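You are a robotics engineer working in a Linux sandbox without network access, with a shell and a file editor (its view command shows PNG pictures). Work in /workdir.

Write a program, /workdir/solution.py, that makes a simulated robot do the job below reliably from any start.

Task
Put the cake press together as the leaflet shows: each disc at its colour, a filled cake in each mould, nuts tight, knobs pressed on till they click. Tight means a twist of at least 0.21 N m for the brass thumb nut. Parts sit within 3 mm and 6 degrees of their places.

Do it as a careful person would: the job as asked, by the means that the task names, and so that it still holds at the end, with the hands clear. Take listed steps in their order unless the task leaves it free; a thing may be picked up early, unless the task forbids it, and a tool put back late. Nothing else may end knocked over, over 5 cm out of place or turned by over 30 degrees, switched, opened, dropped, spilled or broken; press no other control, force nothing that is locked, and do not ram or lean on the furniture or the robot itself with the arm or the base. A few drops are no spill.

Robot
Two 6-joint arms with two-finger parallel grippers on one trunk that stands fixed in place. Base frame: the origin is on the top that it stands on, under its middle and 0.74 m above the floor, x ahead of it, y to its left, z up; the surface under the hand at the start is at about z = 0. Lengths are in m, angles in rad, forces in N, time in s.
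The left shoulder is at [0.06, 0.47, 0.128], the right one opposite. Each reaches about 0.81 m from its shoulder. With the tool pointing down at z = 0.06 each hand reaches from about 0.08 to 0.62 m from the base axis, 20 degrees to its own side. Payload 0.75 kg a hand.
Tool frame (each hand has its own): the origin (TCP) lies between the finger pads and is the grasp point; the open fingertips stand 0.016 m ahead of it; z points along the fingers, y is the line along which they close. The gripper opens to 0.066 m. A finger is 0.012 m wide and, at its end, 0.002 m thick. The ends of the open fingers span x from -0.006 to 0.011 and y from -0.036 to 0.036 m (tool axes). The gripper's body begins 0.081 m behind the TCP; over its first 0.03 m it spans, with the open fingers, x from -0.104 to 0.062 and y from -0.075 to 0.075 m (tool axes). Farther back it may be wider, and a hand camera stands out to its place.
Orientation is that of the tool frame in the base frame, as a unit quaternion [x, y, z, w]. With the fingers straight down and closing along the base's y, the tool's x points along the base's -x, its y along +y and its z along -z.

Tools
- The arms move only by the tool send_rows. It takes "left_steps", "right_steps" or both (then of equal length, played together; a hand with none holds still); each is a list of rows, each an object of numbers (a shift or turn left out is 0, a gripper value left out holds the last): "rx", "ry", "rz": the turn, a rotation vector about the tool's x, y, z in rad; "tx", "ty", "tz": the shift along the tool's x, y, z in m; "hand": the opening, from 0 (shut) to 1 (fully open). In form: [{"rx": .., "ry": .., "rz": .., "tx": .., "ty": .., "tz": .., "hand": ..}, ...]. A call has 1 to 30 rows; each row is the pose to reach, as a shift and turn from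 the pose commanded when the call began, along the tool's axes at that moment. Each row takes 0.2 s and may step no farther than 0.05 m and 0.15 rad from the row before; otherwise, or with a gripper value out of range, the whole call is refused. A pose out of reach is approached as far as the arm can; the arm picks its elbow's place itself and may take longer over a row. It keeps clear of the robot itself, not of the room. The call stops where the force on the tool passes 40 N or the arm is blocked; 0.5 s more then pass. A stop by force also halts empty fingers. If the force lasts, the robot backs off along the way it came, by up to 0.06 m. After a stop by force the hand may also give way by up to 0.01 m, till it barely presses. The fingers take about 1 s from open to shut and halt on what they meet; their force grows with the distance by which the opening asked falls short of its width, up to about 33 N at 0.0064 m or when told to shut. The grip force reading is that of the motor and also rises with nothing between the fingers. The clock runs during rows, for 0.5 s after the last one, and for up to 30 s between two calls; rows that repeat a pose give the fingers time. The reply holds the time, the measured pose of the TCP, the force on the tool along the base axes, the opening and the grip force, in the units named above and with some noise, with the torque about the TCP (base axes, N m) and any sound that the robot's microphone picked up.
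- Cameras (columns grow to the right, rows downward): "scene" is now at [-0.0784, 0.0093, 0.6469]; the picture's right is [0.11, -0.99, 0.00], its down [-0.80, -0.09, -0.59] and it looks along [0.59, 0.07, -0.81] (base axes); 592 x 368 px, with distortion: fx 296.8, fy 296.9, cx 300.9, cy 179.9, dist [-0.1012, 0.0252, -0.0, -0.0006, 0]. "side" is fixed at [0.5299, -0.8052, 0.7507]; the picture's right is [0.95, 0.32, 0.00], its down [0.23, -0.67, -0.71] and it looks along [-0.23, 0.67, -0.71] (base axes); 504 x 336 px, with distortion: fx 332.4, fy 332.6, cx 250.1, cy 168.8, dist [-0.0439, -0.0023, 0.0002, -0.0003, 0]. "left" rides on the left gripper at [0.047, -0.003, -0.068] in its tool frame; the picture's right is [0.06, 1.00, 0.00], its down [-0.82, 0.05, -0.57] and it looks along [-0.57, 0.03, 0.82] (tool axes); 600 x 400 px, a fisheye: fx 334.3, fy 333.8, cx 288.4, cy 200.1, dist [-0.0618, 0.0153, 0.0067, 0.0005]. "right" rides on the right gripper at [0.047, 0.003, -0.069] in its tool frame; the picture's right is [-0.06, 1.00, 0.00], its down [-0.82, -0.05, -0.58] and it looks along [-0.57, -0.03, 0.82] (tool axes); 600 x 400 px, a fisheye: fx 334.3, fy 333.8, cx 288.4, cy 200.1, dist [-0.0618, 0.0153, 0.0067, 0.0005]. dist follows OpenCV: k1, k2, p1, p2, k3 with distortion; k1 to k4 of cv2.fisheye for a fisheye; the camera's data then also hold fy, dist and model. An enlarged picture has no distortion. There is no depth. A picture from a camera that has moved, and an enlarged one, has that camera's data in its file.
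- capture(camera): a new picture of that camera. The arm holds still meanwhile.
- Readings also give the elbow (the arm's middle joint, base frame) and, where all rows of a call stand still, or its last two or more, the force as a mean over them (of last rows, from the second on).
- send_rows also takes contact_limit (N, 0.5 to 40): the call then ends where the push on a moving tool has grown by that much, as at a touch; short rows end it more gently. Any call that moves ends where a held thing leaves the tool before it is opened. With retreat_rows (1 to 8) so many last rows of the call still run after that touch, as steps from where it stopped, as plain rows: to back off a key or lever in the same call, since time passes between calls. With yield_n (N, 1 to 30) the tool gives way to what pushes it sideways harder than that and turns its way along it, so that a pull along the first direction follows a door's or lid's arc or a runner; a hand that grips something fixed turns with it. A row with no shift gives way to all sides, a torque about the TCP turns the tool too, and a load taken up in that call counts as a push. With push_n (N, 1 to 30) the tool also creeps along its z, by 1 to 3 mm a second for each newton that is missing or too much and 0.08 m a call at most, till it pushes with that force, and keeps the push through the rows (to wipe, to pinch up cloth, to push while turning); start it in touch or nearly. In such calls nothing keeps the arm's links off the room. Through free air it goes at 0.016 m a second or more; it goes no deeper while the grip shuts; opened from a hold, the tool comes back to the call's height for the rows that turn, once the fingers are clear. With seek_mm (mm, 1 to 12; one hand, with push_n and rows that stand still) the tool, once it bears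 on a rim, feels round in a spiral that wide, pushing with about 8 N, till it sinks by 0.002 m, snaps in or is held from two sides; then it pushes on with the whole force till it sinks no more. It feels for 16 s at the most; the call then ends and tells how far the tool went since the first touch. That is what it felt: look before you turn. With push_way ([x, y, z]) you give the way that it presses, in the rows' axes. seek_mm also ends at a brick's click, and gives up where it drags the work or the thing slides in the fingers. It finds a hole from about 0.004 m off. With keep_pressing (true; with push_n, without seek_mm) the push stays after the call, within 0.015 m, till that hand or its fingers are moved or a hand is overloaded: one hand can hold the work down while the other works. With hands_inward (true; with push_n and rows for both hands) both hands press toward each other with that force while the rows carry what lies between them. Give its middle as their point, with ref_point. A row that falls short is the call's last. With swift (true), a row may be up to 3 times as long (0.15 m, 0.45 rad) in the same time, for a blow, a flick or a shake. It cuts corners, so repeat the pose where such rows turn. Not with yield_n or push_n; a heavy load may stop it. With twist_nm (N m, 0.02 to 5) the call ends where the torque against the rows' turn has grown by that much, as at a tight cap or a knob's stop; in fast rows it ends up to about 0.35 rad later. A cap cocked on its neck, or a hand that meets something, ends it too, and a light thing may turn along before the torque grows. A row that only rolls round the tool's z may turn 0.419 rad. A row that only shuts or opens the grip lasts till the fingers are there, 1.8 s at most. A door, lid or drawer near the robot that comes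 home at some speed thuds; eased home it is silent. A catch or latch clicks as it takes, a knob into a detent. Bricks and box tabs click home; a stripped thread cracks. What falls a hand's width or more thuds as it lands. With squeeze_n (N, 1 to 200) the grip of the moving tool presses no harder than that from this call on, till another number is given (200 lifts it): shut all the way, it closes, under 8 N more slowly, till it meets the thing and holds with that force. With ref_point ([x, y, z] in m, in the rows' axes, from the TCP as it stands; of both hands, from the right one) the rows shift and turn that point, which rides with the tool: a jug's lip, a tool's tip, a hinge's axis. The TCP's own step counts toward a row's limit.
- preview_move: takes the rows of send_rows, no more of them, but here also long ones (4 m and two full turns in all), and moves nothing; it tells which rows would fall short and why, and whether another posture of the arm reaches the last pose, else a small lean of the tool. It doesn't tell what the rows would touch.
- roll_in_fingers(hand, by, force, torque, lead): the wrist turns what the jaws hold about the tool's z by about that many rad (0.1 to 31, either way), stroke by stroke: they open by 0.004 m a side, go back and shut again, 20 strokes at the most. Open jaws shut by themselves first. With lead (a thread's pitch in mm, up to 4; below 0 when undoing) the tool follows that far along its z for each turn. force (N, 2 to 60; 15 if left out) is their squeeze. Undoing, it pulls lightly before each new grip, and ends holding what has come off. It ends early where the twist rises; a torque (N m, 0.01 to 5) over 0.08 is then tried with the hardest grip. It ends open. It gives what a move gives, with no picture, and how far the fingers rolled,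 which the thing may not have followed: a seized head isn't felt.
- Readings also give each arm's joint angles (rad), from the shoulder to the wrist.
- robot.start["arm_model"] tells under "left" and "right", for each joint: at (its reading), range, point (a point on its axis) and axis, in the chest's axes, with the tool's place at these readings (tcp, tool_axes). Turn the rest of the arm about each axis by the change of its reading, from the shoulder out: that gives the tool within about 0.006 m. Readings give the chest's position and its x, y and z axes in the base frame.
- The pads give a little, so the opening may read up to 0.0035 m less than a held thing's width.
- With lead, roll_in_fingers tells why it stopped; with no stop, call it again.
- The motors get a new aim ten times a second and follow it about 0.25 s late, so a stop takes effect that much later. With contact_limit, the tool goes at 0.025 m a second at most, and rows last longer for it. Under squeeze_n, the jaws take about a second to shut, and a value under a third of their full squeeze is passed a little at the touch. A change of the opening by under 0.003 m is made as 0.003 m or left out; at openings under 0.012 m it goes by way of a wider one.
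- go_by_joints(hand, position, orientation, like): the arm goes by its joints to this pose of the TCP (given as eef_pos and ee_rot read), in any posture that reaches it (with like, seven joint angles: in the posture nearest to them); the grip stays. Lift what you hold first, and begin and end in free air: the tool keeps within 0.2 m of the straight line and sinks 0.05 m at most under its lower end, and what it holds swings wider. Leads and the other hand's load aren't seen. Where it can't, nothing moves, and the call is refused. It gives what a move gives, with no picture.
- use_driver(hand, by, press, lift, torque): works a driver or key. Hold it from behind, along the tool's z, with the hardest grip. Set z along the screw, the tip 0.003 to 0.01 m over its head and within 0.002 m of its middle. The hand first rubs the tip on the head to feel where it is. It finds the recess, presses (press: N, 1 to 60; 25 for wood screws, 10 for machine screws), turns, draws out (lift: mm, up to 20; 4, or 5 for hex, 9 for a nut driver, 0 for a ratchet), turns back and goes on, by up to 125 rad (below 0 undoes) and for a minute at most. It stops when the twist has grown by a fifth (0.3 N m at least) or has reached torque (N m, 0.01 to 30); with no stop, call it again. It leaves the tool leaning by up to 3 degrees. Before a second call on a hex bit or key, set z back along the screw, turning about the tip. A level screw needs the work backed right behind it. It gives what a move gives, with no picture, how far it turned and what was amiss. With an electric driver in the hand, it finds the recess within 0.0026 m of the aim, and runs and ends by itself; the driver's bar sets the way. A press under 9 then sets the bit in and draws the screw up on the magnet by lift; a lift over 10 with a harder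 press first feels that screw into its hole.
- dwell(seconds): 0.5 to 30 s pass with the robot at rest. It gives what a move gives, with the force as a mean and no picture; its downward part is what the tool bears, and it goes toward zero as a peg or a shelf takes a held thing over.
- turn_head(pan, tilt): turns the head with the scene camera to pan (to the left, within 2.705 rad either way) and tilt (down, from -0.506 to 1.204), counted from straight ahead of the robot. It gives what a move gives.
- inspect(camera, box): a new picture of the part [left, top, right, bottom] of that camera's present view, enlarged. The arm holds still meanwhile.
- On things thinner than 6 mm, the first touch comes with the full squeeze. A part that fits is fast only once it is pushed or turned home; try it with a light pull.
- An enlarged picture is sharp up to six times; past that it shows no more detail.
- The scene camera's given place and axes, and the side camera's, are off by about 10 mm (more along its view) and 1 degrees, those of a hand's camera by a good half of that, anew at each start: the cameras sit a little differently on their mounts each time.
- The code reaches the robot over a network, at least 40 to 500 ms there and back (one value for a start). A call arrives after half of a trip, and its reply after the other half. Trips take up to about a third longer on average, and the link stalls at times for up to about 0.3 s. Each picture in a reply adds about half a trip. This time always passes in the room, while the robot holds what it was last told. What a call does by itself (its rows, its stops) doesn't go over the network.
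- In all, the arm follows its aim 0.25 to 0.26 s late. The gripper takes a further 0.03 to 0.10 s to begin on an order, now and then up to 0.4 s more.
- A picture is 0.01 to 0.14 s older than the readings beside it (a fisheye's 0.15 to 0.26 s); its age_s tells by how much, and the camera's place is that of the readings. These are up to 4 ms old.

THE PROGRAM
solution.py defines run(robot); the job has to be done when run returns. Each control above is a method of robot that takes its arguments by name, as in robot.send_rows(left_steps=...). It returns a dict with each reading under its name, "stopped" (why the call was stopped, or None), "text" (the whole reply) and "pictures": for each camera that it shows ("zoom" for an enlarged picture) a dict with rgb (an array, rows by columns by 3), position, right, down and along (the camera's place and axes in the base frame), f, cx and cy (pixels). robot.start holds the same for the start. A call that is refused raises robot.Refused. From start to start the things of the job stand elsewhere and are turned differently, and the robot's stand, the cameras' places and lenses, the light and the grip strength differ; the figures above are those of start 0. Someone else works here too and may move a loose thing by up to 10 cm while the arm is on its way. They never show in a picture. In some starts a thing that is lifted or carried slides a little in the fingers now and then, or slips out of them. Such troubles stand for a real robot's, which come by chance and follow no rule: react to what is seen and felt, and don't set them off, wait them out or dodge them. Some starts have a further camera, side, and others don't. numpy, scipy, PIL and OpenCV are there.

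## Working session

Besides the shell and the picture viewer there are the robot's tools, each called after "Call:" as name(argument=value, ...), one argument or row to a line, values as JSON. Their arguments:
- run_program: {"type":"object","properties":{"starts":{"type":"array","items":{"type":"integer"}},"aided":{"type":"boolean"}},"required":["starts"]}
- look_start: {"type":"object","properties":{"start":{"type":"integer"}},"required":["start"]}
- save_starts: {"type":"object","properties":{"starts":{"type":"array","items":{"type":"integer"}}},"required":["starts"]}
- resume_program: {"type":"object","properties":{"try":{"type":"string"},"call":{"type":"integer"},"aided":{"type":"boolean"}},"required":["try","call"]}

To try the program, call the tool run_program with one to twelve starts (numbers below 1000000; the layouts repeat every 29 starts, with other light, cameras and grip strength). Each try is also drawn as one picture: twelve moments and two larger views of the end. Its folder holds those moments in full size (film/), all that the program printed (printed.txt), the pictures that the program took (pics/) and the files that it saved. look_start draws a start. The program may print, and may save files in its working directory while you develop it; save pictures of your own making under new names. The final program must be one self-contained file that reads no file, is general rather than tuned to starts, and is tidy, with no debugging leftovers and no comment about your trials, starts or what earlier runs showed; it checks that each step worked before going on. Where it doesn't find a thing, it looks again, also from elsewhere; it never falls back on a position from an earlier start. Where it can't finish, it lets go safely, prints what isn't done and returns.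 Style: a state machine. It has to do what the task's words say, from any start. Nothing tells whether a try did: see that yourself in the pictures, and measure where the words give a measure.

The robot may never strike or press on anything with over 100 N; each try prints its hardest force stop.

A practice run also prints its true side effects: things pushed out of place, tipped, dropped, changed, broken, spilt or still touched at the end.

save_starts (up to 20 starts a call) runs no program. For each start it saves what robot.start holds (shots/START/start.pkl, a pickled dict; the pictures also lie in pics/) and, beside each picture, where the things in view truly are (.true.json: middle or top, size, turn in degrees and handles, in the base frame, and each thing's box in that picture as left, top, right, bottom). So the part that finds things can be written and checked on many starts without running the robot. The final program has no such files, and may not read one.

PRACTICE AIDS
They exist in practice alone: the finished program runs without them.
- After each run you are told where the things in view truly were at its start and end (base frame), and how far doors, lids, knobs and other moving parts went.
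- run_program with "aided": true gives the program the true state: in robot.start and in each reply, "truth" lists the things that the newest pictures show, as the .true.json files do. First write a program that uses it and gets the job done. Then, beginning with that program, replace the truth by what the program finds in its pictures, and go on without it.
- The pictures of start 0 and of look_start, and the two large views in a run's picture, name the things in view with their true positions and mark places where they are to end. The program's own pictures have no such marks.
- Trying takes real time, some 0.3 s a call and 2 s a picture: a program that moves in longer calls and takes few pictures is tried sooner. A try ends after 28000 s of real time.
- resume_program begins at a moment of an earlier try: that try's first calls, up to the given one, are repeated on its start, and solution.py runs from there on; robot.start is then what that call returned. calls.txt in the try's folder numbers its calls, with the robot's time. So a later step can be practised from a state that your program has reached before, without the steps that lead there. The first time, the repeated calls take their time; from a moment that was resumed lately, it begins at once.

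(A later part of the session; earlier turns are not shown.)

```bash
cd /workdir; wc -l src/*.py; ls dev; ls runs | tail -20
```

```text
   15 src/00_head.py
   65 src/10_geometry.py
  147 src/20_shapes.py
  175 src/25_parts.py
  191 src/30_vision.py
  229 src/35_measure.py
  331 src/40_arm.py
  141 src/50_bench.py
  310 src/60_plan.py
  546 src/70_machine.py
 2150 total
__pycache__
al.py
body.py
body2.py
body3.py
body4.py
br1.py
build.py
cake1.py
cake2.py
cake3.py
cake4.py
cake5.py
cal1.pkl
cal1.py
cal2.py
cal3.py
cam004.npy
cg.py
ck.py
crop.py
ct.py
dims.pkl
dims.py
dims1.py
dims2.py
drop.py
e1.py
e2.py
ed.py
fa.py
fric1.py
fric2.py
gr.py
grip1.py
grip2.py
harness.py
hb.pkl
hb.py
hb2.py
hb3.py
hd.py
kin.py
kn.py
kn2.py
lib.py
montage.py
mos1.py
mv.pkl
mv.py
mv2.py
mv3.py
mv4.py
oct1.pkl
oct1.py
ov.py
pl.py
pole.py
rd.py
resume.txt
rg.py
right.py
script.py
show.py
side1.pkl
side1.py
side2.py
sl.py
so.py
solution_033.py
sum.py
sur1.py
sur1b.py
t.py
tile.py
tr.py
wrapper.py
033_start19
034_start19
035_start19
036_start19
037_start11
037_start15
037_start17
037_start20
037_start22
037_start23
037_start25
037_start26
037_start27
037_start28
038_start19
038_start26
038_start28
039_start15
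040_start15
041_start19
```

```bash
kill -- -$(cat /tmp/bash_jobs.1000/71bf000d5c16/pid); cd /workdir; cat src/00_head.py src/10_geometry.py src/20_shapes.py src/25_parts.py
```

```text
"""Assembles the cake press with two arms."""

import itertools
from collections import Counter
from contextlib import suppress
from copy import copy
from dataclasses import dataclass, replace
from enum import Enum
from functools import cache, partial

import cv2
import numpy as np
from scipy.optimize import least_squares
from scipy.sparse.csgraph import dijkstra
from scipy.spatial.transform import Rotation
# ---------------------------------------------------------------------------
# Rigid motions
# ---------------------------------------------------------------------------

MM = 0.001
DEG = np.pi / 180
UP = np.array([0.0, 0.0, 1.0])


def rotation(vector):
    """The rotation matrix of a rotation vector."""
    return cv2.Rodrigues(np.asarray(vector, float))[0]


def rotation_vector(matrix):
    return Rotation.from_matrix(matrix).as_rotvec()


def pose(matrix=None, place=None):
    result = np.eye(4)
    if matrix is not None:
        result[:3, :3] = matrix
    if place is not None:
        result[:3, 3] = place
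    return result


def upright(x, y, z=0.0, yaw=0.0):
    return pose(rotation([0, 0, yaw]), [x, y, z])


def inverse(frame):
    return pose(frame[:3, :3].T, -frame[:3, :3].T @ frame[:3, 3])


def apply(frame, points):
    return np.asarray(points, float) @ frame[:3, :3].T + frame[:3, 3]


def shifted(frame, shift):
    return pose(frame[:3, :3], frame[:3, 3] + shift)


def nudged(frame, twist):
    """The frame shifted by twist[:3] and turned about its own origin by twist[3:]."""
    return pose(rotation(twist[3:]) @ frame[:3, :3], frame[:3, 3] + twist[:3])


def difference(frame, reference):
    """The twist that nudges the reference into the frame."""
    turn = rotation_vector(frame[:3, :3] @ reference[:3, :3].T)
    return np.r_[frame[:3, 3] - reference[:3, 3], turn]


def length(vectors):
    return np.linalg.norm(vectors, axis=-1)


def unit(vectors):
    vectors = np.asarray(vectors, float)
    return vectors / np.maximum(length(vectors)[..., None], 1e-12)


def yaw_of(frame):
    return float(np.arctan2(frame[1, 0], frame[0, 0]))
# ---------------------------------------------------------------------------
# Shapes of the parts
# ---------------------------------------------------------------------------

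class Shape:
    """A part as the edges that a camera sees of it and the solids that it fills.

    Sizes are given in millimetres, in a frame whose origin is the middle of the underside.
    """

    def __init__(self, spacing=2.0, roughness=1.0):
        self.spacing = spacing
        self.roughness = roughness   # how many times farther its edges stray than those of a machined part
        self.points = np.zeros((0, 3))
        self.tangents = np.zeros((0, 3))
        self.walls = []
        self.skin = None
        self.cylinders = []
        self.boxes = []

    def _add(self, points, tangents):
        self.points = np.vstack([self.points, points * MM])
        self.tangents = np.vstack([self.tangents, tangents])
        return self

    def circle(self, radius, z, at=(0, 0)):
        count = max(12, int(2 * np.pi * radius / self.spacing))
        angle = np.arange(count) * 2 * np.pi / count
        cos, sin = np.cos(angle), np.sin(angle)
        points = np.c_[at[0] + radius * cos, at[1] + radius * sin, np.full(count, z)]
        return self._add(points, np.c_[-sin, cos, np.zeros(count)])

    def line(self, start, end, spacing=None):
        start, end = np.array(start, float), np.array(end, float)
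        count = max(2, int(length(end - start) / (spacing or self.spacing)) - 1)
        share = (np.arange(count)[:, None] + 1) / (count + 1)
        return self._add(start + share * (end - start), np.tile(unit(end - start), (count, 1)))

    def rectangle(self, xs, ys, z, spacing=None):
        corners = [(xs[0], ys[0], z), (xs[1], ys[0], z), (xs[1], ys[1], z), (xs[0], ys[1], z)]
        for index in range(4):
            self.line(corners[index - 1], corners[index], spacing)
        return self

    def cylinder(self, radius, low, high, at=(0, 0), bore=0.0, outlined=True):
        self.cylinders.append(np.array([at[0], at[1], radius, low, high, bore]) * MM)
        if outlined:
            self.walls.append(np.array([at[0], at[1], radius, low, high]) * MM)
        return self

    def turned(self, radii, heights, squash=1.0):
        """A smooth, rounded body of this profile, which shows no edge but its silhouette."""
        angle = np.arange(0, 360, 3)[:, None] * DEG
        rings = np.broadcast_arrays(radii * np.cos(angle), radii * np.sin(angle) * squash, heights)
        self.skin = np.stack(rings, -1).reshape(-1, 3) * MM
        return self

    def box(self, xs, ys, zs):
        self.boxes.append(np.array([xs, ys, zs], float).T * MM)
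        return self

    def outline(self, eye):
        """Points on the edges and silhouettes seen from the eye, and the tangents there."""
        points, tangents = [self.points], [self.tangents]
        for x, y, radius, low, high in self.walls:
            distance = np.hypot(eye[0] - x, eye[1] - y)
            if distance < 1.2 * radius:
                continue
            count = max(1, int((high - low) / (self.spacing * MM)) - 1)
            heights = low + (np.arange(count) + 1) / (count + 1) * (high - low)
            for side in (-1, 1):
                angle = np.arctan2(eye[1] - y, eye[0] - x) + side * np.arccos(radius / distance)
                foot = [x + radius * np.cos(angle), y + radius * np.sin(angle), 0]
                points.append(foot + heights[:, None] * UP)
                tangents.append(np.tile(side * UP, (count, 1)))
        points, tangents = np.vstack(points), np.vstack(tangents)
        seen = ~self.hides(eye, points, -0.15 * MM)
        points, tangents = points[seen], tangents[seen]
        if self.skin is not None:
            points, tangents = map(np.vstack, zip((points, tangents), self.silhouette(eye)))
        return points, tangents

    def silhouette(self, eye):
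        """Evenly spaced points round the smooth body as seen from the eye, and the tangents there."""
        sight = self.skin.mean(0) - eye
        across = np.linalg.svd(sight[None])[2][1:]
        flat = (self.skin - eye) @ across.T * (sight @ sight / ((self.skin - eye) @ sight))[:, None] / MM
        rim = cv2.convexHull(np.float32(flat), returnPoints=False)[:, 0]
        rim = np.r_[rim, rim[0]]
        way = np.r_[0, np.cumsum(length(np.diff(flat[rim], axis=0)))]
        steps = np.linspace(0, way[-1], int(way[-1] / self.spacing), endpoint=False)
        points = np.array([np.interp(steps, way, values) for values in self.skin[rim].T]).T
        rays = unit(points - eye)
        return points, unit(np.roll(rays, -1, 0) - np.roll(rays, 1, 0))

    def hides(self, eye, points, margin):
        """Which points the solids, grown by the margin, hide from the eye."""
        way = points - eye
        way[np.abs(way) < 1e-9] = 1e-9
        hidden = np.zeros(len(points), bool)
        skin = 0.15 * MM
        for x, y, radius, low, high, bore in self.cylinders:
            ends = (np.array([[low + skin], [high - skin]]) - eye[2]) / way[:, 2]
            enter, leave = circle_crossings(eye[:2] - (x, y), way[:, :2], radius + margin)
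            enter = np.maximum(np.maximum(enter, ends.min(0)), 0)
            leave = np.minimum(np.minimum(leave, ends.max(0)), 1)
            inside = enter < leave
            if bore:
                first, last = circle_crossings(eye[:2] - (x, y), way[:, :2], bore - margin)
                inside &= (enter < first) | (leave > last)
            hidden |= inside
        for box in self.boxes:
            grown = box + np.array([[-1], [1]]) * [margin, margin, -skin]
            ends = (grown[:, None] - eye) / way
            hidden |= np.maximum(ends.min(0).max(1), 0) < np.minimum(ends.max(0).min(1), 1)
        return hidden

    def bounds(self):
        """The lowest and the highest corner of a box round the solids."""
        corners = [corner for box in self.boxes for corner in box]
        for x, y, radius, low, high, _ in self.cylinders:
            corners += [(x - radius, y - radius, low), (x + radius, y + radius, high)]
        return np.min(corners, 0), np.max(corners, 0)

    def distance(self, points):
        """How far each point is from the solids, counting bores as filled."""
        nearest = np.full(points.shape[:-1], np.inf)
        for x, y, radius, low, high, _ in self.cylinders:
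            across = np.hypot(points[..., 0] - x, points[..., 1] - y) - radius
            along = np.maximum(low - points[..., 2], points[..., 2] - high)
            outside = np.hypot(np.maximum(across, 0), np.maximum(along, 0))
            nearest = np.minimum(nearest, outside + np.minimum(np.maximum(across, along), 0))
        for box in self.boxes:
            excess = np.maximum(box[0] - points, points - box[1])
            outside = length(np.maximum(excess, 0))
            nearest = np.minimum(nearest, outside + np.minimum(excess.max(-1), 0))
        return nearest


def circle_crossings(start, ways, radius):
    """Where lines from one start enter and leave a circle about the origin."""
    square = (ways ** 2).sum(1)
    middle = -(ways @ start) / square
    half = np.sqrt(np.maximum(middle ** 2 - (start @ start - radius ** 2) / square, 0))
    return middle - half, middle + half




STATIONS = (82, 0, -82)
POSTS = (138, -138)
MARK_X = -43
SHOULDERS = {"left": (60, 470), "right": (60, -470)}


def plate_shape():
    shape = Shape().box((-55.9, 42.1), (-158.1, 158.1), (0, 15.8)).box((-13, 13), (-180, 180), (0, 9))
    for z in (1.4, 15.1):
        shape.rectangle((-55.3, 41.4), (-157.5, 157.5), z, spacing=3)
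    for y in STATIONS:
        shape.rectangle((MARK_X - 8, MARK_X + 8.1), (y - 22, y + 22), 16.4)
        shape.cylinder(4.8, 16, 20, (0, y)).cylinder(3.15, 16, 22.3, (0, y), outlined=False)
        shape.circle(4.8, 20, (0, y)).circle(3.15, 22.3, (0, y))
    for y in POSTS:
        shape.cylinder(9, 16, 102.1, (0, y)).cylinder(3.8, 102.1, 124, (0, y))
        shape.circle(9, 16.3, (0, y)).circle(9, 102.1, (0, y)).circle(3, 125, (0, y))
    return shape


def bar_shape():
    shape = Shape().box((-16, 16), (-155, 155), (0, 12))
    for z in (0, 12):
        shape.rectangle((-16, 16), (-155, 155), z, spacing=3)
    for y in STATIONS + POSTS:
        shape.circle(7.05 if y in STATIONS else 4.7, 12, (0, y))
    return shape


def cake_shape(radius, widest, squash=1.0):
    slope = np.arange(-90, 91, 10) * DEG
    shape = Shape(roughness=2).cylinder(24, 0, 26, outlined=False)
    return shape.turned(radius - 8 + 8 * np.cos(slope), widest + 13 * np.sin(slope), squash)


def knob_shape():
    shape = Shape(1.5, roughness=1.2).turned((10.3, 15.8, 15.8, 14, 8), (0, 10.8, 20, 25, 27))
    for radius, low, high in ((15.9, 10.8, 20), (14, 20, 25), (10.3, 0, 10.8)):
        shape.cylinder(radius, low, high, outlined=False)
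    return shape.circle(3.5, 0).circle(10.3, 0).circle(14, 25)


def tray_shape():
    shape = Shape().box((-128, 128), (-55, 55), (0, 4))
    for side in (-1, 1):
        shape.box(sorted((side * 116, side * 128)), (-55, 55), (0, 12))
        shape.box((-128, 128), sorted((side * 44, side * 55)), (0, 12))
    return shape


def stand_shape():
    """The fixed parts of the robot: the feet of the arms and of the head's mast."""
    shape = Shape().cylinder(50, 0, 42, outlined=False).cylinder(31, 0, 107, outlined=False)
    shape.box((-34, 34), (-34, 34), (0, 62))
    for x, y in SHOULDERS.values():
        inward = -np.sign(y)
        shape.cylinder(101, 0, 10, (x, y), outlined=False).cylinder(72, 0, 85, (x, y), outlined=False)
        shape.cylinder(60, 0, 165, (x, y), outlined=False).box((x - 200, x), (y - 55, y + 55), (0, 80))
        shape.line((x - 42, y + inward * 101.3, 0), (x + 42, y + inward * 101.3, 0))
        shape.line((x - 42, y + inward * 101.3, 0), (x - 88, y + inward * 55.3, 0))
        shape.line((x + 42, y + inward * 101.3, 0), (x + 101.3, y + inward * 42, 0))
        shape.line((x + 101.5, y - 42, 10), (x + 101.5, y + 42, 10))
    return shape


PLATE = plate_shape()
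STAND = stand_shape()
MAST = Shape().box((-18, 18), (-18, 18), (0, 600))
MAST_POSE = pose(rotation([0, -18.8 * DEG, 0]), (-0.003, 0, 0.105))
TRAY = tray_shape()
TRAY_FLOOR = 0.004
LEAFLET = Shape().box((-3, 100), (-215, 215), (0, 300))
LEAFLET_LEAN = 33 * DEG
WALL = Shape().box((750, 900), (-900, 900), (0, 900))
TABLE = np.array([[-0.075, -0.64], [0.74, 0.64]])
WOOD = np.array([0.75, 0.60, 0.40])


@dataclass(frozen=True, eq=False)
class Kind:
    """A kind of part: what it looks like, how it is held and where it goes (m)."""

    name: str
    shape: Shape
    places: tuple   # along the plate, in mm
    ring: tuple     # radius and height of its clearest circle
    width: float    # between the fingers
    hold: float     # height of the fingertips over its underside
    seat: float     # height of its underside when in place
    entry: float    # height of its underside where it meets what it fits onto
    mass: float
    fall: float = 0.0    # how far over its seat the fingers have to let go
    perch: float = 0.0   # how far over its seat it rests till it is screwed or pressed home
    squeeze: float = 200   # the hardest grip that it bears, in N
    rests: tuple = ()      # how it lies after a fall: its tilt in degrees, and how high its origin is then

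    @property
    def height(self):
        return self.shape.bounds()[1][2]

    @property
    def middle(self):
        """The middle of its widest piece."""
        return UP * (np.mean(self.shape.cylinders[0][3:5]) if self.shape.cylinders else self.height / 2)

    def resting_poses(self, spot, step):
        """Every way, to a step in degrees, in which it can rest with its middle over a spot."""
        poses = []
        for tilt, height in ((0, 0), *self.rests):
            for yaw in range(0, 360, step) if tilt % 180 else [0]:
                turn = rotation(yaw * DEG * UP) @ rotation([tilt * DEG, 0, 0])
                poses.append(pose(turn, spot + height * UP - turn @ self.middle * (1, 1, 0)))
        return poses


DISC = Kind("disc", Shape().cylinder(25.6, 1.2, 11.7).cylinder(23.8, 11.7, 14, outlined=False)
            .circle(5.5, 0).circle(25.6, 1.2).circle(25.6, 11.7).circle(23.8, 14),
            STATIONS, (0.0255, 0.012), width=0.0512, hold=0.004, seat=0.016, entry=0.0225, mass=0.03,
            rests=((90, 0.0256), (180, 0.014)))
MOULD = Kind("mould", Shape().cylinder(28.9, 0, 50, bore=26.55)
             .circle(28.9, 0).circle(26.55, 0).circle(28.9, 50).circle(26.55, 50),
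             STATIONS, (0.028, 0.05), width=0.0578, hold=0.032, seat=0.016, entry=0.03, mass=0.08,
             rests=((90, 0.029),))
CAKE = Kind("cake", cake_shape(24, 9),
            STATIONS, (0.026, 0.013), width=0.048, hold=0.0135, seat=0.03, entry=0.066, mass=0.04, fall=0.027,
            squeeze=6)
PLUNGER = Kind("plunger", Shape().cylinder(25.6, 0.5, 11.7).cylinder(5.95, 11.7, 101)
               .cylinder(3.85, 101, 110).cylinder(2, 110, 114, outlined=False)
               .circle(25.6, 0.5).circle(25.6, 11.7).circle(5.95, 11.7).circle(5.95, 101),
               STATIONS, (0.0256, 0.0117), width=0.0119, hold=0.06, seat=0.056, entry=0.066, mass=0.06,
               rests=((102, 0.0273),))
BAR = Kind("bar", bar_shape(),
           (0,), (0.007, 0.012), width=0.032, hold=0.003, seat=0.102, entry=0.17, mass=0.25)
NUT = Kind("nut", Shape(1.5).cylinder(14.3, 7.8, 18.1).cylinder(9, 0, 7.8)
           .circle(4.3, 0).circle(9, 0).circle(14.3, 7.8).circle(14.3, 18.1).circle(4.3, 18.1),
           POSTS, (0.0143, 0.018), width=0.029, hold=0.007, seat=0.114, entry=0.125, mass=0.04, perch=0.0075,
           rests=((90, 0.0146), (180, 0.0181)))
KNOB = Kind("knob", knob_shape(),
            STATIONS, (0.0165, 0.018), width=0.032, hold=0.01, seat=0.157, entry=0.17, mass=0.02, perch=0.002,
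            rests=((90, 0.016), (180, 0.027)))
KINDS = (DISC, MOULD, CAKE, PLUNGER, BAR, NUT, KNOB)
HELD_CAKE = cake_shape(24, 9, 0.89)
SUNK_CAKE = cake_shape(23.5, 12)   # as it looks at the bottom of a mould
MOULD_MOUTH = Shape().cylinder(60, 49, 50, bore=27, outlined=False)


@dataclass(eq=False)
class Thing:
    """A shape at a pose in the room."""

    shape: Shape
    frame: np.ndarray
    kind: Kind = None
    colour: np.ndarray = None
    match: float = 0.0   # the share of its outline that a picture bore out

    @property
    def place(self):
        return self.frame[:3, 3]

    @property
    def fallen(self):
        return self.frame[2, 2] < 0.5

    @property
    def on_side(self):
        return abs(self.frame[2, 2]) < 0.5

    def moved(self, motion):
        return replace(self, frame=motion @ self.frame)

    def distance(self, points):
        return self.shape.distance(apply(inverse(self.frame), points))bash: kill: (-10153) - No such process
```

```bash
cd /workdir; cat src/60_plan.py
```

```text
# ---------------------------------------------------------------------------
# Planning grasps and ways
# ---------------------------------------------------------------------------

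DOWNWARD = np.diag([-1.0, 1.0, -1.0])
PAD = np.array([0.002, 0.0, 0.012])   # the middle of what the fingers grip with, in the tool's frame
TIP = 0.0158
TIP_MIDDLE = np.array([0.0033, 0.0, TIP])
AMPLE = 0.016                         # more clearance than this is no better
HOVER = 0.025
EASY_REACH = 0.56                     # farther out the arm no longer keeps its height well
DETOUR = 4.0                          # what setting a part down on the way costs
LEANS = np.arange(-30, 41, 10) * DEG   # of the tool against a part's axis
ALL_LEANS = np.arange(-170, 181, 10) * DEG
BRACE_PAD = np.array([0.002, 0.0, 0.005])
BRACE_LEAN = 83 * DEG
BRACE_HEIGHT = 0.127                  # of the pads, with the fingers just over the bar


def balls_in(xs, ys, zs, radius):
    """Balls (x, y, z, radius) that fill a box given in millimetres."""
    axes = [np.linspace(low + 0.7 * radius, high - 0.7 * radius, max(2, round((high - low) / radius / 1.5)))
            for low, high in (xs, ys, zs)]
    return np.array([(*centre, radius) for centre in itertools.product(*axes)]) * MM


def finger_balls():
    """Balls on the skin of one finger, with y counted from the inner face of its tip."""
    heights = (-60, -48, -37, -15, 15)
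    sides = ((-29, -27, -20.6, -12.8, -1.7), (27, 27, 18.7, 14.4, 8.3), (6, 6, 6, 4, 1), (28, 28, 26, 16, 1.5))
    balls = []
    for z in (15, 10, 4, -3, -10, -18, -27, -37, -48, -60):
        back, front, inner, outer = (np.interp(z, heights, side) for side in sides)
        for x in np.linspace(back, front, int((front - back) / 9) + 2):
            balls += [(x, y, z, 0.8) for y in np.linspace(inner, outer, int((outer - inner) / 12) + 2)]
    return np.array(balls) * MM


FINGER_BALLS = finger_balls()
RAIL = ((-32, 31), (-75, 75), (-102, -70))
BRACKET = ((-102, -30), (-24, 24), (-140, -84))
BRACKET_END = ((-120, -90), (-24, 24), (-140, -98))
LENS = ((28, 62), (-15, 15), (-100, -65))
HAND_BALLS = np.vstack([balls_in(*RAIL, 12), balls_in(*BRACKET, 14), balls_in(*BRACKET_END, 14), balls_in(*LENS, 9),
                        np.array([(0, 0, z, 42) for z in (-130, -165, -200)]) * MM])
ARM_FOOT = Shape().cylinder(112, -128, -42)   # what the robot keeps its hand out of, from the shoulder
GRIPPER = (Shape().box(*RAIL).box(*BRACKET).box(*BRACKET_END).box(*LENS).cylinder(42, -240, -100)
           .box((-29, 27), (-45, 45), (-70, -37)).box((-21, 19), (-43, 43), (-37, -15))
           .box((-13, 15), (-33, 33), (-15, 0)).box((-7, 12), (-25, 25), (0, 16)))


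def part_balls(part):
    """Balls that fill a part, in the frame that its pose is given in."""
    balls = [balls_in(*(box.T / MM), 6) for box in part.shape.boxes]
    for _, _, radius, low, high, _ in part.shape.cylinders:
        for z in np.linspace(low, high, int((high - low) / 0.012) + 2):
            rim = Shape(12).circle(radius / MM, z / MM).points
            balls.append(np.c_[rim, np.zeros(len(rim))])
    balls = np.vstack(balls)
    return np.c_[apply(part.frame, balls[:, :3]), balls[:, 3]]


def gripper_balls(opening):
    finger = FINGER_BALLS + (0, opening / 2, 0, 0)
    return np.vstack([finger, finger * (1, -1, 1, 1), HAND_BALLS])


def clearances(arm, postures, balls, obstacles, floor=0):
    """How far balls that ride on the tool, and the forearm, stay from the obstacles."""
    frames = arm.base @ joint_frames(postures)
    tools, elbows, wrists = frames[:, 6], frames[:, None, 2, :3, 3], frames[:, None, 4, :3, 3]
    forearms = wrists + np.linspace(0.1, 1, 8)[:, None] * (elbows - wrists)
    centres = np.hstack([balls[:, :3] @ tools[:, :3, :3].transpose(0, 2, 1) + tools[:, None, :3, 3], forearms])
    radii = np.r_[balls[:, 3], np.full(8, 0.042)]
    heights = centres[..., 2] - radii - floor
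    gaps = np.where((radii > 0.005) | (heights < MM), heights, 2 * AMPLE)
    middles = centres.mean(0)
    sweeps = length(centres - middles).max(0) + radii
    for thing in obstacles:
        near = thing.distance(middles) < sweeps + 2 * AMPLE
        if near.any():
            gaps[:, near] = np.minimum(gaps[:, near], thing.distance(centres[:, near]) - radii[near])
    return np.minimum(gaps.min(1), 2 * AMPLE)


def wrists_at(arm, tools):
    """Where the wrist is, from the shoulder, for poses of the tool."""
    return ((inverse(arm.base) @ tools) @ (0, 0, -HAND, 1))[..., :3]


def within_reach(arm, tools):
    """Which poses of the tool the arm can take."""
    wrists = wrists_at(arm, tools)
    joints, (low, high) = arm.joints_for(tools), arm.limits
    return (length(wrists) < REACH) & (length(wrists[..., :2]) > 0.1) & ((low < joints) & (joints < high)).all(-1)


def grip_on(kind, lean):
    """The tool's pose in the frame of a part that it holds at that lean."""
    pad, height = PAD * (kind not in (CAKE, NUT), 0, 1), kind.hold + TIP - PAD[2]
    if abs(lean) > np.pi / 2:
        height = min(height, kind.height - 0.008)
    across = upright(0, 0, height, np.pi / 2 * (kind is BAR))
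    return across @ pose(rotation([0, -lean, 0]) @ DOWNWARD) @ pose(place=-pad)


def lean_cost(lean):
    return abs(lean) * (1 + 2 * abs(lean))


@dataclass
class Stance:
    """A pose of the tool at a part, and the poses that lead away from it into free air."""

    arm: Arm
    way: np.ndarray
    opening: float
    cost: float

    @property
    def tool(self):
        return self.way[0]

    @property
    def gate(self):
        return self.way[-1]


def upward(tool, rise):
    return [shifted(tool, z * UP) for z in (0, 0.012, 0.006 + rise / 2, rise)]


def best_stance(arm, ways, openings, obstacles):
    """Of the ways to a part, the one with the most room and the least strain on the arm, or None."""
    ways = np.array(ways)
    ways = ways[within_reach(arm, ways).all(1) & (ways[:, 0, 2, 2] < 0)]
    if not len(ways):
        return None
    postures = arm.joints_for(ways)
    stretch = np.maximum(length(wrists_at(arm, ways)).mean(1) - EASY_REACH, 0) / 0.015
    slant = np.arccos(np.minimum(-ways[:, 0, 2, 2], 1))
    strain = 0.25 * np.abs(postures[:, 0, 5]) + 0.5 * np.abs(postures[:, 0, 3]) + stretch ** 2 + 2.5 * lean_cost(slant)
    best = None
    for narrowing, opening in enumerate(np.minimum(openings, FULL_OPENING)):
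        if best is None or best.cost > 2 * narrowing:
            joints, balls = postures.reshape(-1, 6), gripper_balls(opening)
            room = np.minimum(clearances(arm, joints - arm.geometry.zeros, balls, [Thing(ARM_FOOT, arm.base)], -1),
                              clearances(arm, joints, balls, obstacles)).reshape(len(ways), -1)
            costs = strain + 2 * narrowing + 12 * np.maximum(1 - room[:, 1:].min(1) / AMPLE, 0) ** 2
            costs[room.min(1) < 0.001] = np.inf
            if costs.min() < (best.cost if best else np.inf):
                best = Stance(arm, ways[costs.argmin()], opening, costs.min())
    return best


def headings(kind):
    """The turns about a part's axis that leave it looking the same."""
    return [upright(0, 0, 0, angle * DEG) for angle in range(0, 360, 180 if kind is BAR else 10)]


def pick_stance(arm, part, lean, obstacles):
    kind = part.kind
    rise = max(kind.height - kind.hold, part.fallen * kind.width / 2) + HOVER
    ways = [upward(part.frame @ heading @ grip_on(kind, lean), rise) for heading in headings(kind)]
    return best_stance(arm, ways, kind.width + np.array([0.014, 0.007]), obstacles)


def place_stance(arm, kind, goal, final, grip, obstacles):
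    goal = shifted(goal, final * kind.fall * UP)
    rise = kind.entry + 0.012 - goal[2, 3] if final else HOVER
    ways = [upward(goal @ heading @ grip, rise) for heading in headings(kind)]
    return best_stance(arm, ways, kind.width + np.array([0.012, 0.007]), obstacles)


def easiest_pick(arms, part, obstacles):
    """The best stance of either arm at a part, or None."""
    stances = [(pick_stance(arm, part, lean, obstacles), lean) for lean, arm in itertools.product(LEANS, arms)]
    return min(stances, key=lambda pair: pair[0].cost + 10 * lean_cost(pair[1]) if pair[0] else np.inf)[0]


def brace_stance(arm, bench, index):
    """How the arm holds a plunger's rod from the front, with its fingertips just over the bar."""
    turn = rotation([0, -BRACE_LEAN, 0]) @ DOWNWARD
    way = [pose(turn, shift - turn @ BRACE_PAD) for shift in ((0, 0, 0), (-0.012, 0, 0.012), (-0.03, 0, 0.02))]
    ways = [bench.plate.frame @ upright(0, STATIONS[index] * MM, BRACE_HEIGHT, heading) @ way
            for heading in span(25 * DEG, 5 * DEG)]
    return best_stance(arm, ways, [0.03], bench.all_but(bench.seated[PLUNGER, index], bench.seated[BAR, 0]))


@dataclass
class Transfer:
    """One trip of a part in one hand: to its seat (final), or to a free spot for a new grip."""

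    part: Thing
    lean: float
    pick: Stance
    goal: np.ndarray
    final: bool
    cost: float
    brace: Stance = None


def with_brace(things, brace):
    return things + [Thing(GRIPPER, brace.tool)] if brace else things


def perched(part, seat):
    """Whether a nut or a knob rests on its stud or rod already."""
    return part.kind.perch > 0 and not part.fallen and length(part.place - seat[:3, 3]) < part.kind.perch + 0.005


def free_spots(bench, part, arms, reach, wanted, count):
    """Places on the table with the wanted room round them, and about within that reach of the arms."""
    spots = np.array(list(itertools.product(np.arange(0.04, 0.6, 0.01), span(0.52, 0.01), [0.005])))
    room = np.min([thing.distance(spots) for thing in bench.all_but(part)], 0)
    stretch = np.max([length(spots[:, :2] - arm.shoulder[:2, 3]) for arm in arms], 0)
    costs = np.where(room > 0.042, np.maximum(stretch, reach) - 2 * np.minimum(room, wanted), np.inf)
    chosen = []
    while len(chosen) < count and costs.min() < np.inf:
        chosen.append(spots[costs.argmin()] * (1, 1, 0))
        costs[length(spots - chosen[-1]) < 0.7 * wanted] = np.inf
    return chosen


def stopovers(arms, bench, part):
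    """Poses in which the part can be set down for a new grip: for the other arm, or to turn it up step by step."""
    frames = [upright(*spot) for spot in free_spots(bench, part, arms, 0.54, 0.075, 6)]
    for arm in arms if part.fallen else ():
        for spot in free_spots(bench, part, [arm], 0.33, 0.13, 2):
            frames += part.kind.resting_poses(spot, 60)
    return [frame for frame in frames if all(
        thing.distance(part_balls(replace(part, frame=frame))[:, :3]).min() > 0.008 for thing in bench.all_but(part))]


def plan_transfer(arms, bench, parts, index, failures):
    """The first trip of the cheapest way for one of the parts to its seat, or None.

    failures counts how often each grip, as a lean and an arm, has gone wrong.
    """
    kind = parts[0].kind
    seat = bench.seat_of(kind, index)
    parts = [part for part in parts if length(part.place[:2] - seat[:2, 3]) < 0.03] or parts
    braces = {arm: brace_stance(other, bench, index) for arm, other in (arms, arms[::-1]) if kind is KNOB}

    @cache
    def seating(lean, arm):
        if lean not in LEANS or (kind is NUT and lean) or (kind is KNOB and not braces[arm]):
            return None
        stance = place_stance(arm, kind, seat, True, grip_on(kind, lean), with_brace(bench.things, braces.get(arm)))
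        return stance and replace(stance, cost=stance.cost + 7 * (kind is not CAKE) * lean_cost(lean))

    def first_trip(part, stops):
        frames = [part.frame, *stops, seat]
        grips = list(itertools.product(ALL_LEANS if part.fallen else LEANS, arms))
        stances = [[pick_stance(arm, replace(part, frame=frame), lean, bench.all_but(part)) for lean, arm in grips]
                   for frame in frames[:-1]] + [[seating(*grip) for grip in grips]]
        if perched(part, seat):
            stances[0] = stances[-1]
        costs = np.array([[stance.cost + failures[grip] if stance else np.inf for stance, grip in zip(row, grips)]
                          for row in stances])
        trips = costs[:, None] + costs + DETOUR
        (cost, *_), (stop, *_) = dijkstra(trips.min(-1), indices=len(stops) + 1, return_predecessors=True)
        if cost == np.inf:
            return None
        choice = trips[0, stop].argmin()
        (lean, arm), final = grips[choice], frames[stop] is seat
        return Transfer(part, lean, stances[0][choice], frames[stop], final, cost - DETOUR,
                        braces.get(arm) if final else None)

    def cheapest(transfers):
        return min(filter(None, transfers), key=lambda transfer: transfer.cost, default=None)

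    best = cheapest(first_trip(part, []) for part in parts)
    if kind in (CAKE, BAR) or (best and best.cost < DETOUR + 0.5):
        return best
    return cheapest(first_trip(part, stopovers(arms, bench, part)) for part in parts)


def climb(arm, tool, height):
    """Joint angles that raise the tool to a height, drawing it in where the reach runs out."""
    postures = []
    for z in np.linspace(0, max(height - tool[2, 3], 0), 12):
        local = inverse(arm.base) @ shifted(tool, z * UP)
        wrist = apply(local, -HAND * UP)
        excess = length(wrist[:2]) - np.sqrt(max(REACH ** 2 - wrist[2] ** 2, 0.01))
        postures.append(joints_at(shifted(local, -max(excess, 0) * unit(wrist * (1, 1, 0)))))
    return np.array(postures)


def plan_way(arm, goal, obstacles):
    """Joint angles that take the tool up, across and down to the goal, no higher than needed."""
    start = arm.tool
    balls = gripper_balls(arm.opening)
    if arm.held:
        balls = np.vstack([balls, part_balls(arm.held)])
    ways = []
    for height in np.arange(max(start[2, 3], goal[2, 3]), 0.4, 0.015):
        up, down = climb(arm, start, height), climb(arm, goal, height)[::-1]
        across = np.linspace(up[-1], down[0], int(np.abs(down[0] - up[-1]).max() / 0.02) + 2)
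        room = clearances(arm, across, balls, obstacles)
        ends = clearances(arm, np.vstack([up, down]), balls, obstacles)
        ways.append((min(room.min(), ends.min() + AMPLE), np.vstack([up, across, down])))
        if room.min() > 1.2 * AMPLE:
            break
    room, way = max(ways, key=lambda way: way[0])
    if room < 0.006:
        raise Setback(f"no clear way for the {arm.hand} arm")
    return way
```

```bash
cat /tmp/bash_jobs.1000/71bf000d5c16/stdout | tail -60; cat /tmp/bash_jobs.1000/71bf000d5c16/stderr | tail
```

```text
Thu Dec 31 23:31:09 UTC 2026
19 knob [222.4 253.3] t180: l g140 c31->[430.0 465.4] t90; l g-40 c16->[170.0 30.0] t0; r g0 c0->[299.4 -34.8] t0; 57s
19 knob [71.4 234.0] t180: r g-130 c31->[246.7 -302.3] t90; r g-40 c16->[40.0 -270.0] t0; r g0 c0->[299.4 -34.8] t0; 65s
19 mould [254.7 392.8] t90: l g40 c15->[180.0 -90.0] t0; r g0 c0->[299.4 -34.8] t0; 28s
19 knob [213.7 92.3] t90: l g90 c21->[356.7 512.3] t90; l g50 c16->[170.0 50.0] t0; r g0 c0->[299.4 -34.8] t0; 60s
19 plunger [142.1 -298.1] t102: l g-50 c18->[170.0 30.0] t0; r g0 c0->[299.4 -34.8] t0; 25s
19 plunger [399.6 -106.6] t102: r g110 c23->[40.0 -276.0] t102; l g-60 c18->[40.0 -120.0] t0; r g0 c0->[299.4 -34.8] t0; 49s
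19 nut [171.8 -195.4] t90: r g50 c15->[180.0 -90.0] t0; r g0 c0->[299.5 -172.8] t0; 31s
19 nut [421.3 -303.9] t90: r g-40 c16->[260.0 -310.0] t0; r g0 c0->[299.5 -172.8] t0; 30s
26 knob [98.4 159.9] t180: l g140 c31->[450.0 504.6] t90; l g50 c15->[40.0 -200.0] t0; r g0 c0->[249.4 -34.7] t0; 75s
26 knob [21.4 218.2] t90: r g-40 c18->[40.0 -200.0] t0; r g0 c0->[249.4 -34.7] t0; 39s
26 plunger [179.6 -290.1] t102: NONE 27s
26 plunger [363.9 -135.0] t102: r g-50 c19->[40.0 -200.0] t0; r g0 c0->[249.4 -34.7] t0; 27s
26 knob [345.9 123.1] t90: r g-40 c15->[40.0 -200.0] t0; r g0 c0->[249.4 -34.7] t0; 40s
26 plunger [590.7 -325.1] t102: r g-110 c25->[45.2 -197.0] t102; r g-50 c18->[40.0 -200.0] t0; r g0 c0->[249.4 -34.7] t0; 52s
28 knob [319.0 205.6] t180: l g140 c33->[303.3 492.3] t90; l g50 c17->[40.0 -210.0] t0; r g0 c1->[299.4 -34.9] t0; 67s
28 nut [181.8 -203.1] t90: r g50 c16->[140.0 -230.0] t0; r g0 c0->[299.5 -172.9] t0; 29s
28 knob [131.2 182.6] t180: l g140 c34->[303.3 492.3] t90; l g50 c17->[40.0 -210.0] t0; r g0 c1->[299.4 -34.9] t0; 65s
28 disc [161.0 155.8] t180: l g150 c32->[290.0 506.4] t90; l g-40 c16->[180.0 50.0] t0; r g0 c0->[299.4 -34.9] t0; 68s
28 plunger [401.2 -56.3] t102: r g100 c24->[45.2 -213.0] t102; r g-50 c17->[40.0 -210.0] t0; r g0 c0->[299.4 -34.9] t0; 54s
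```

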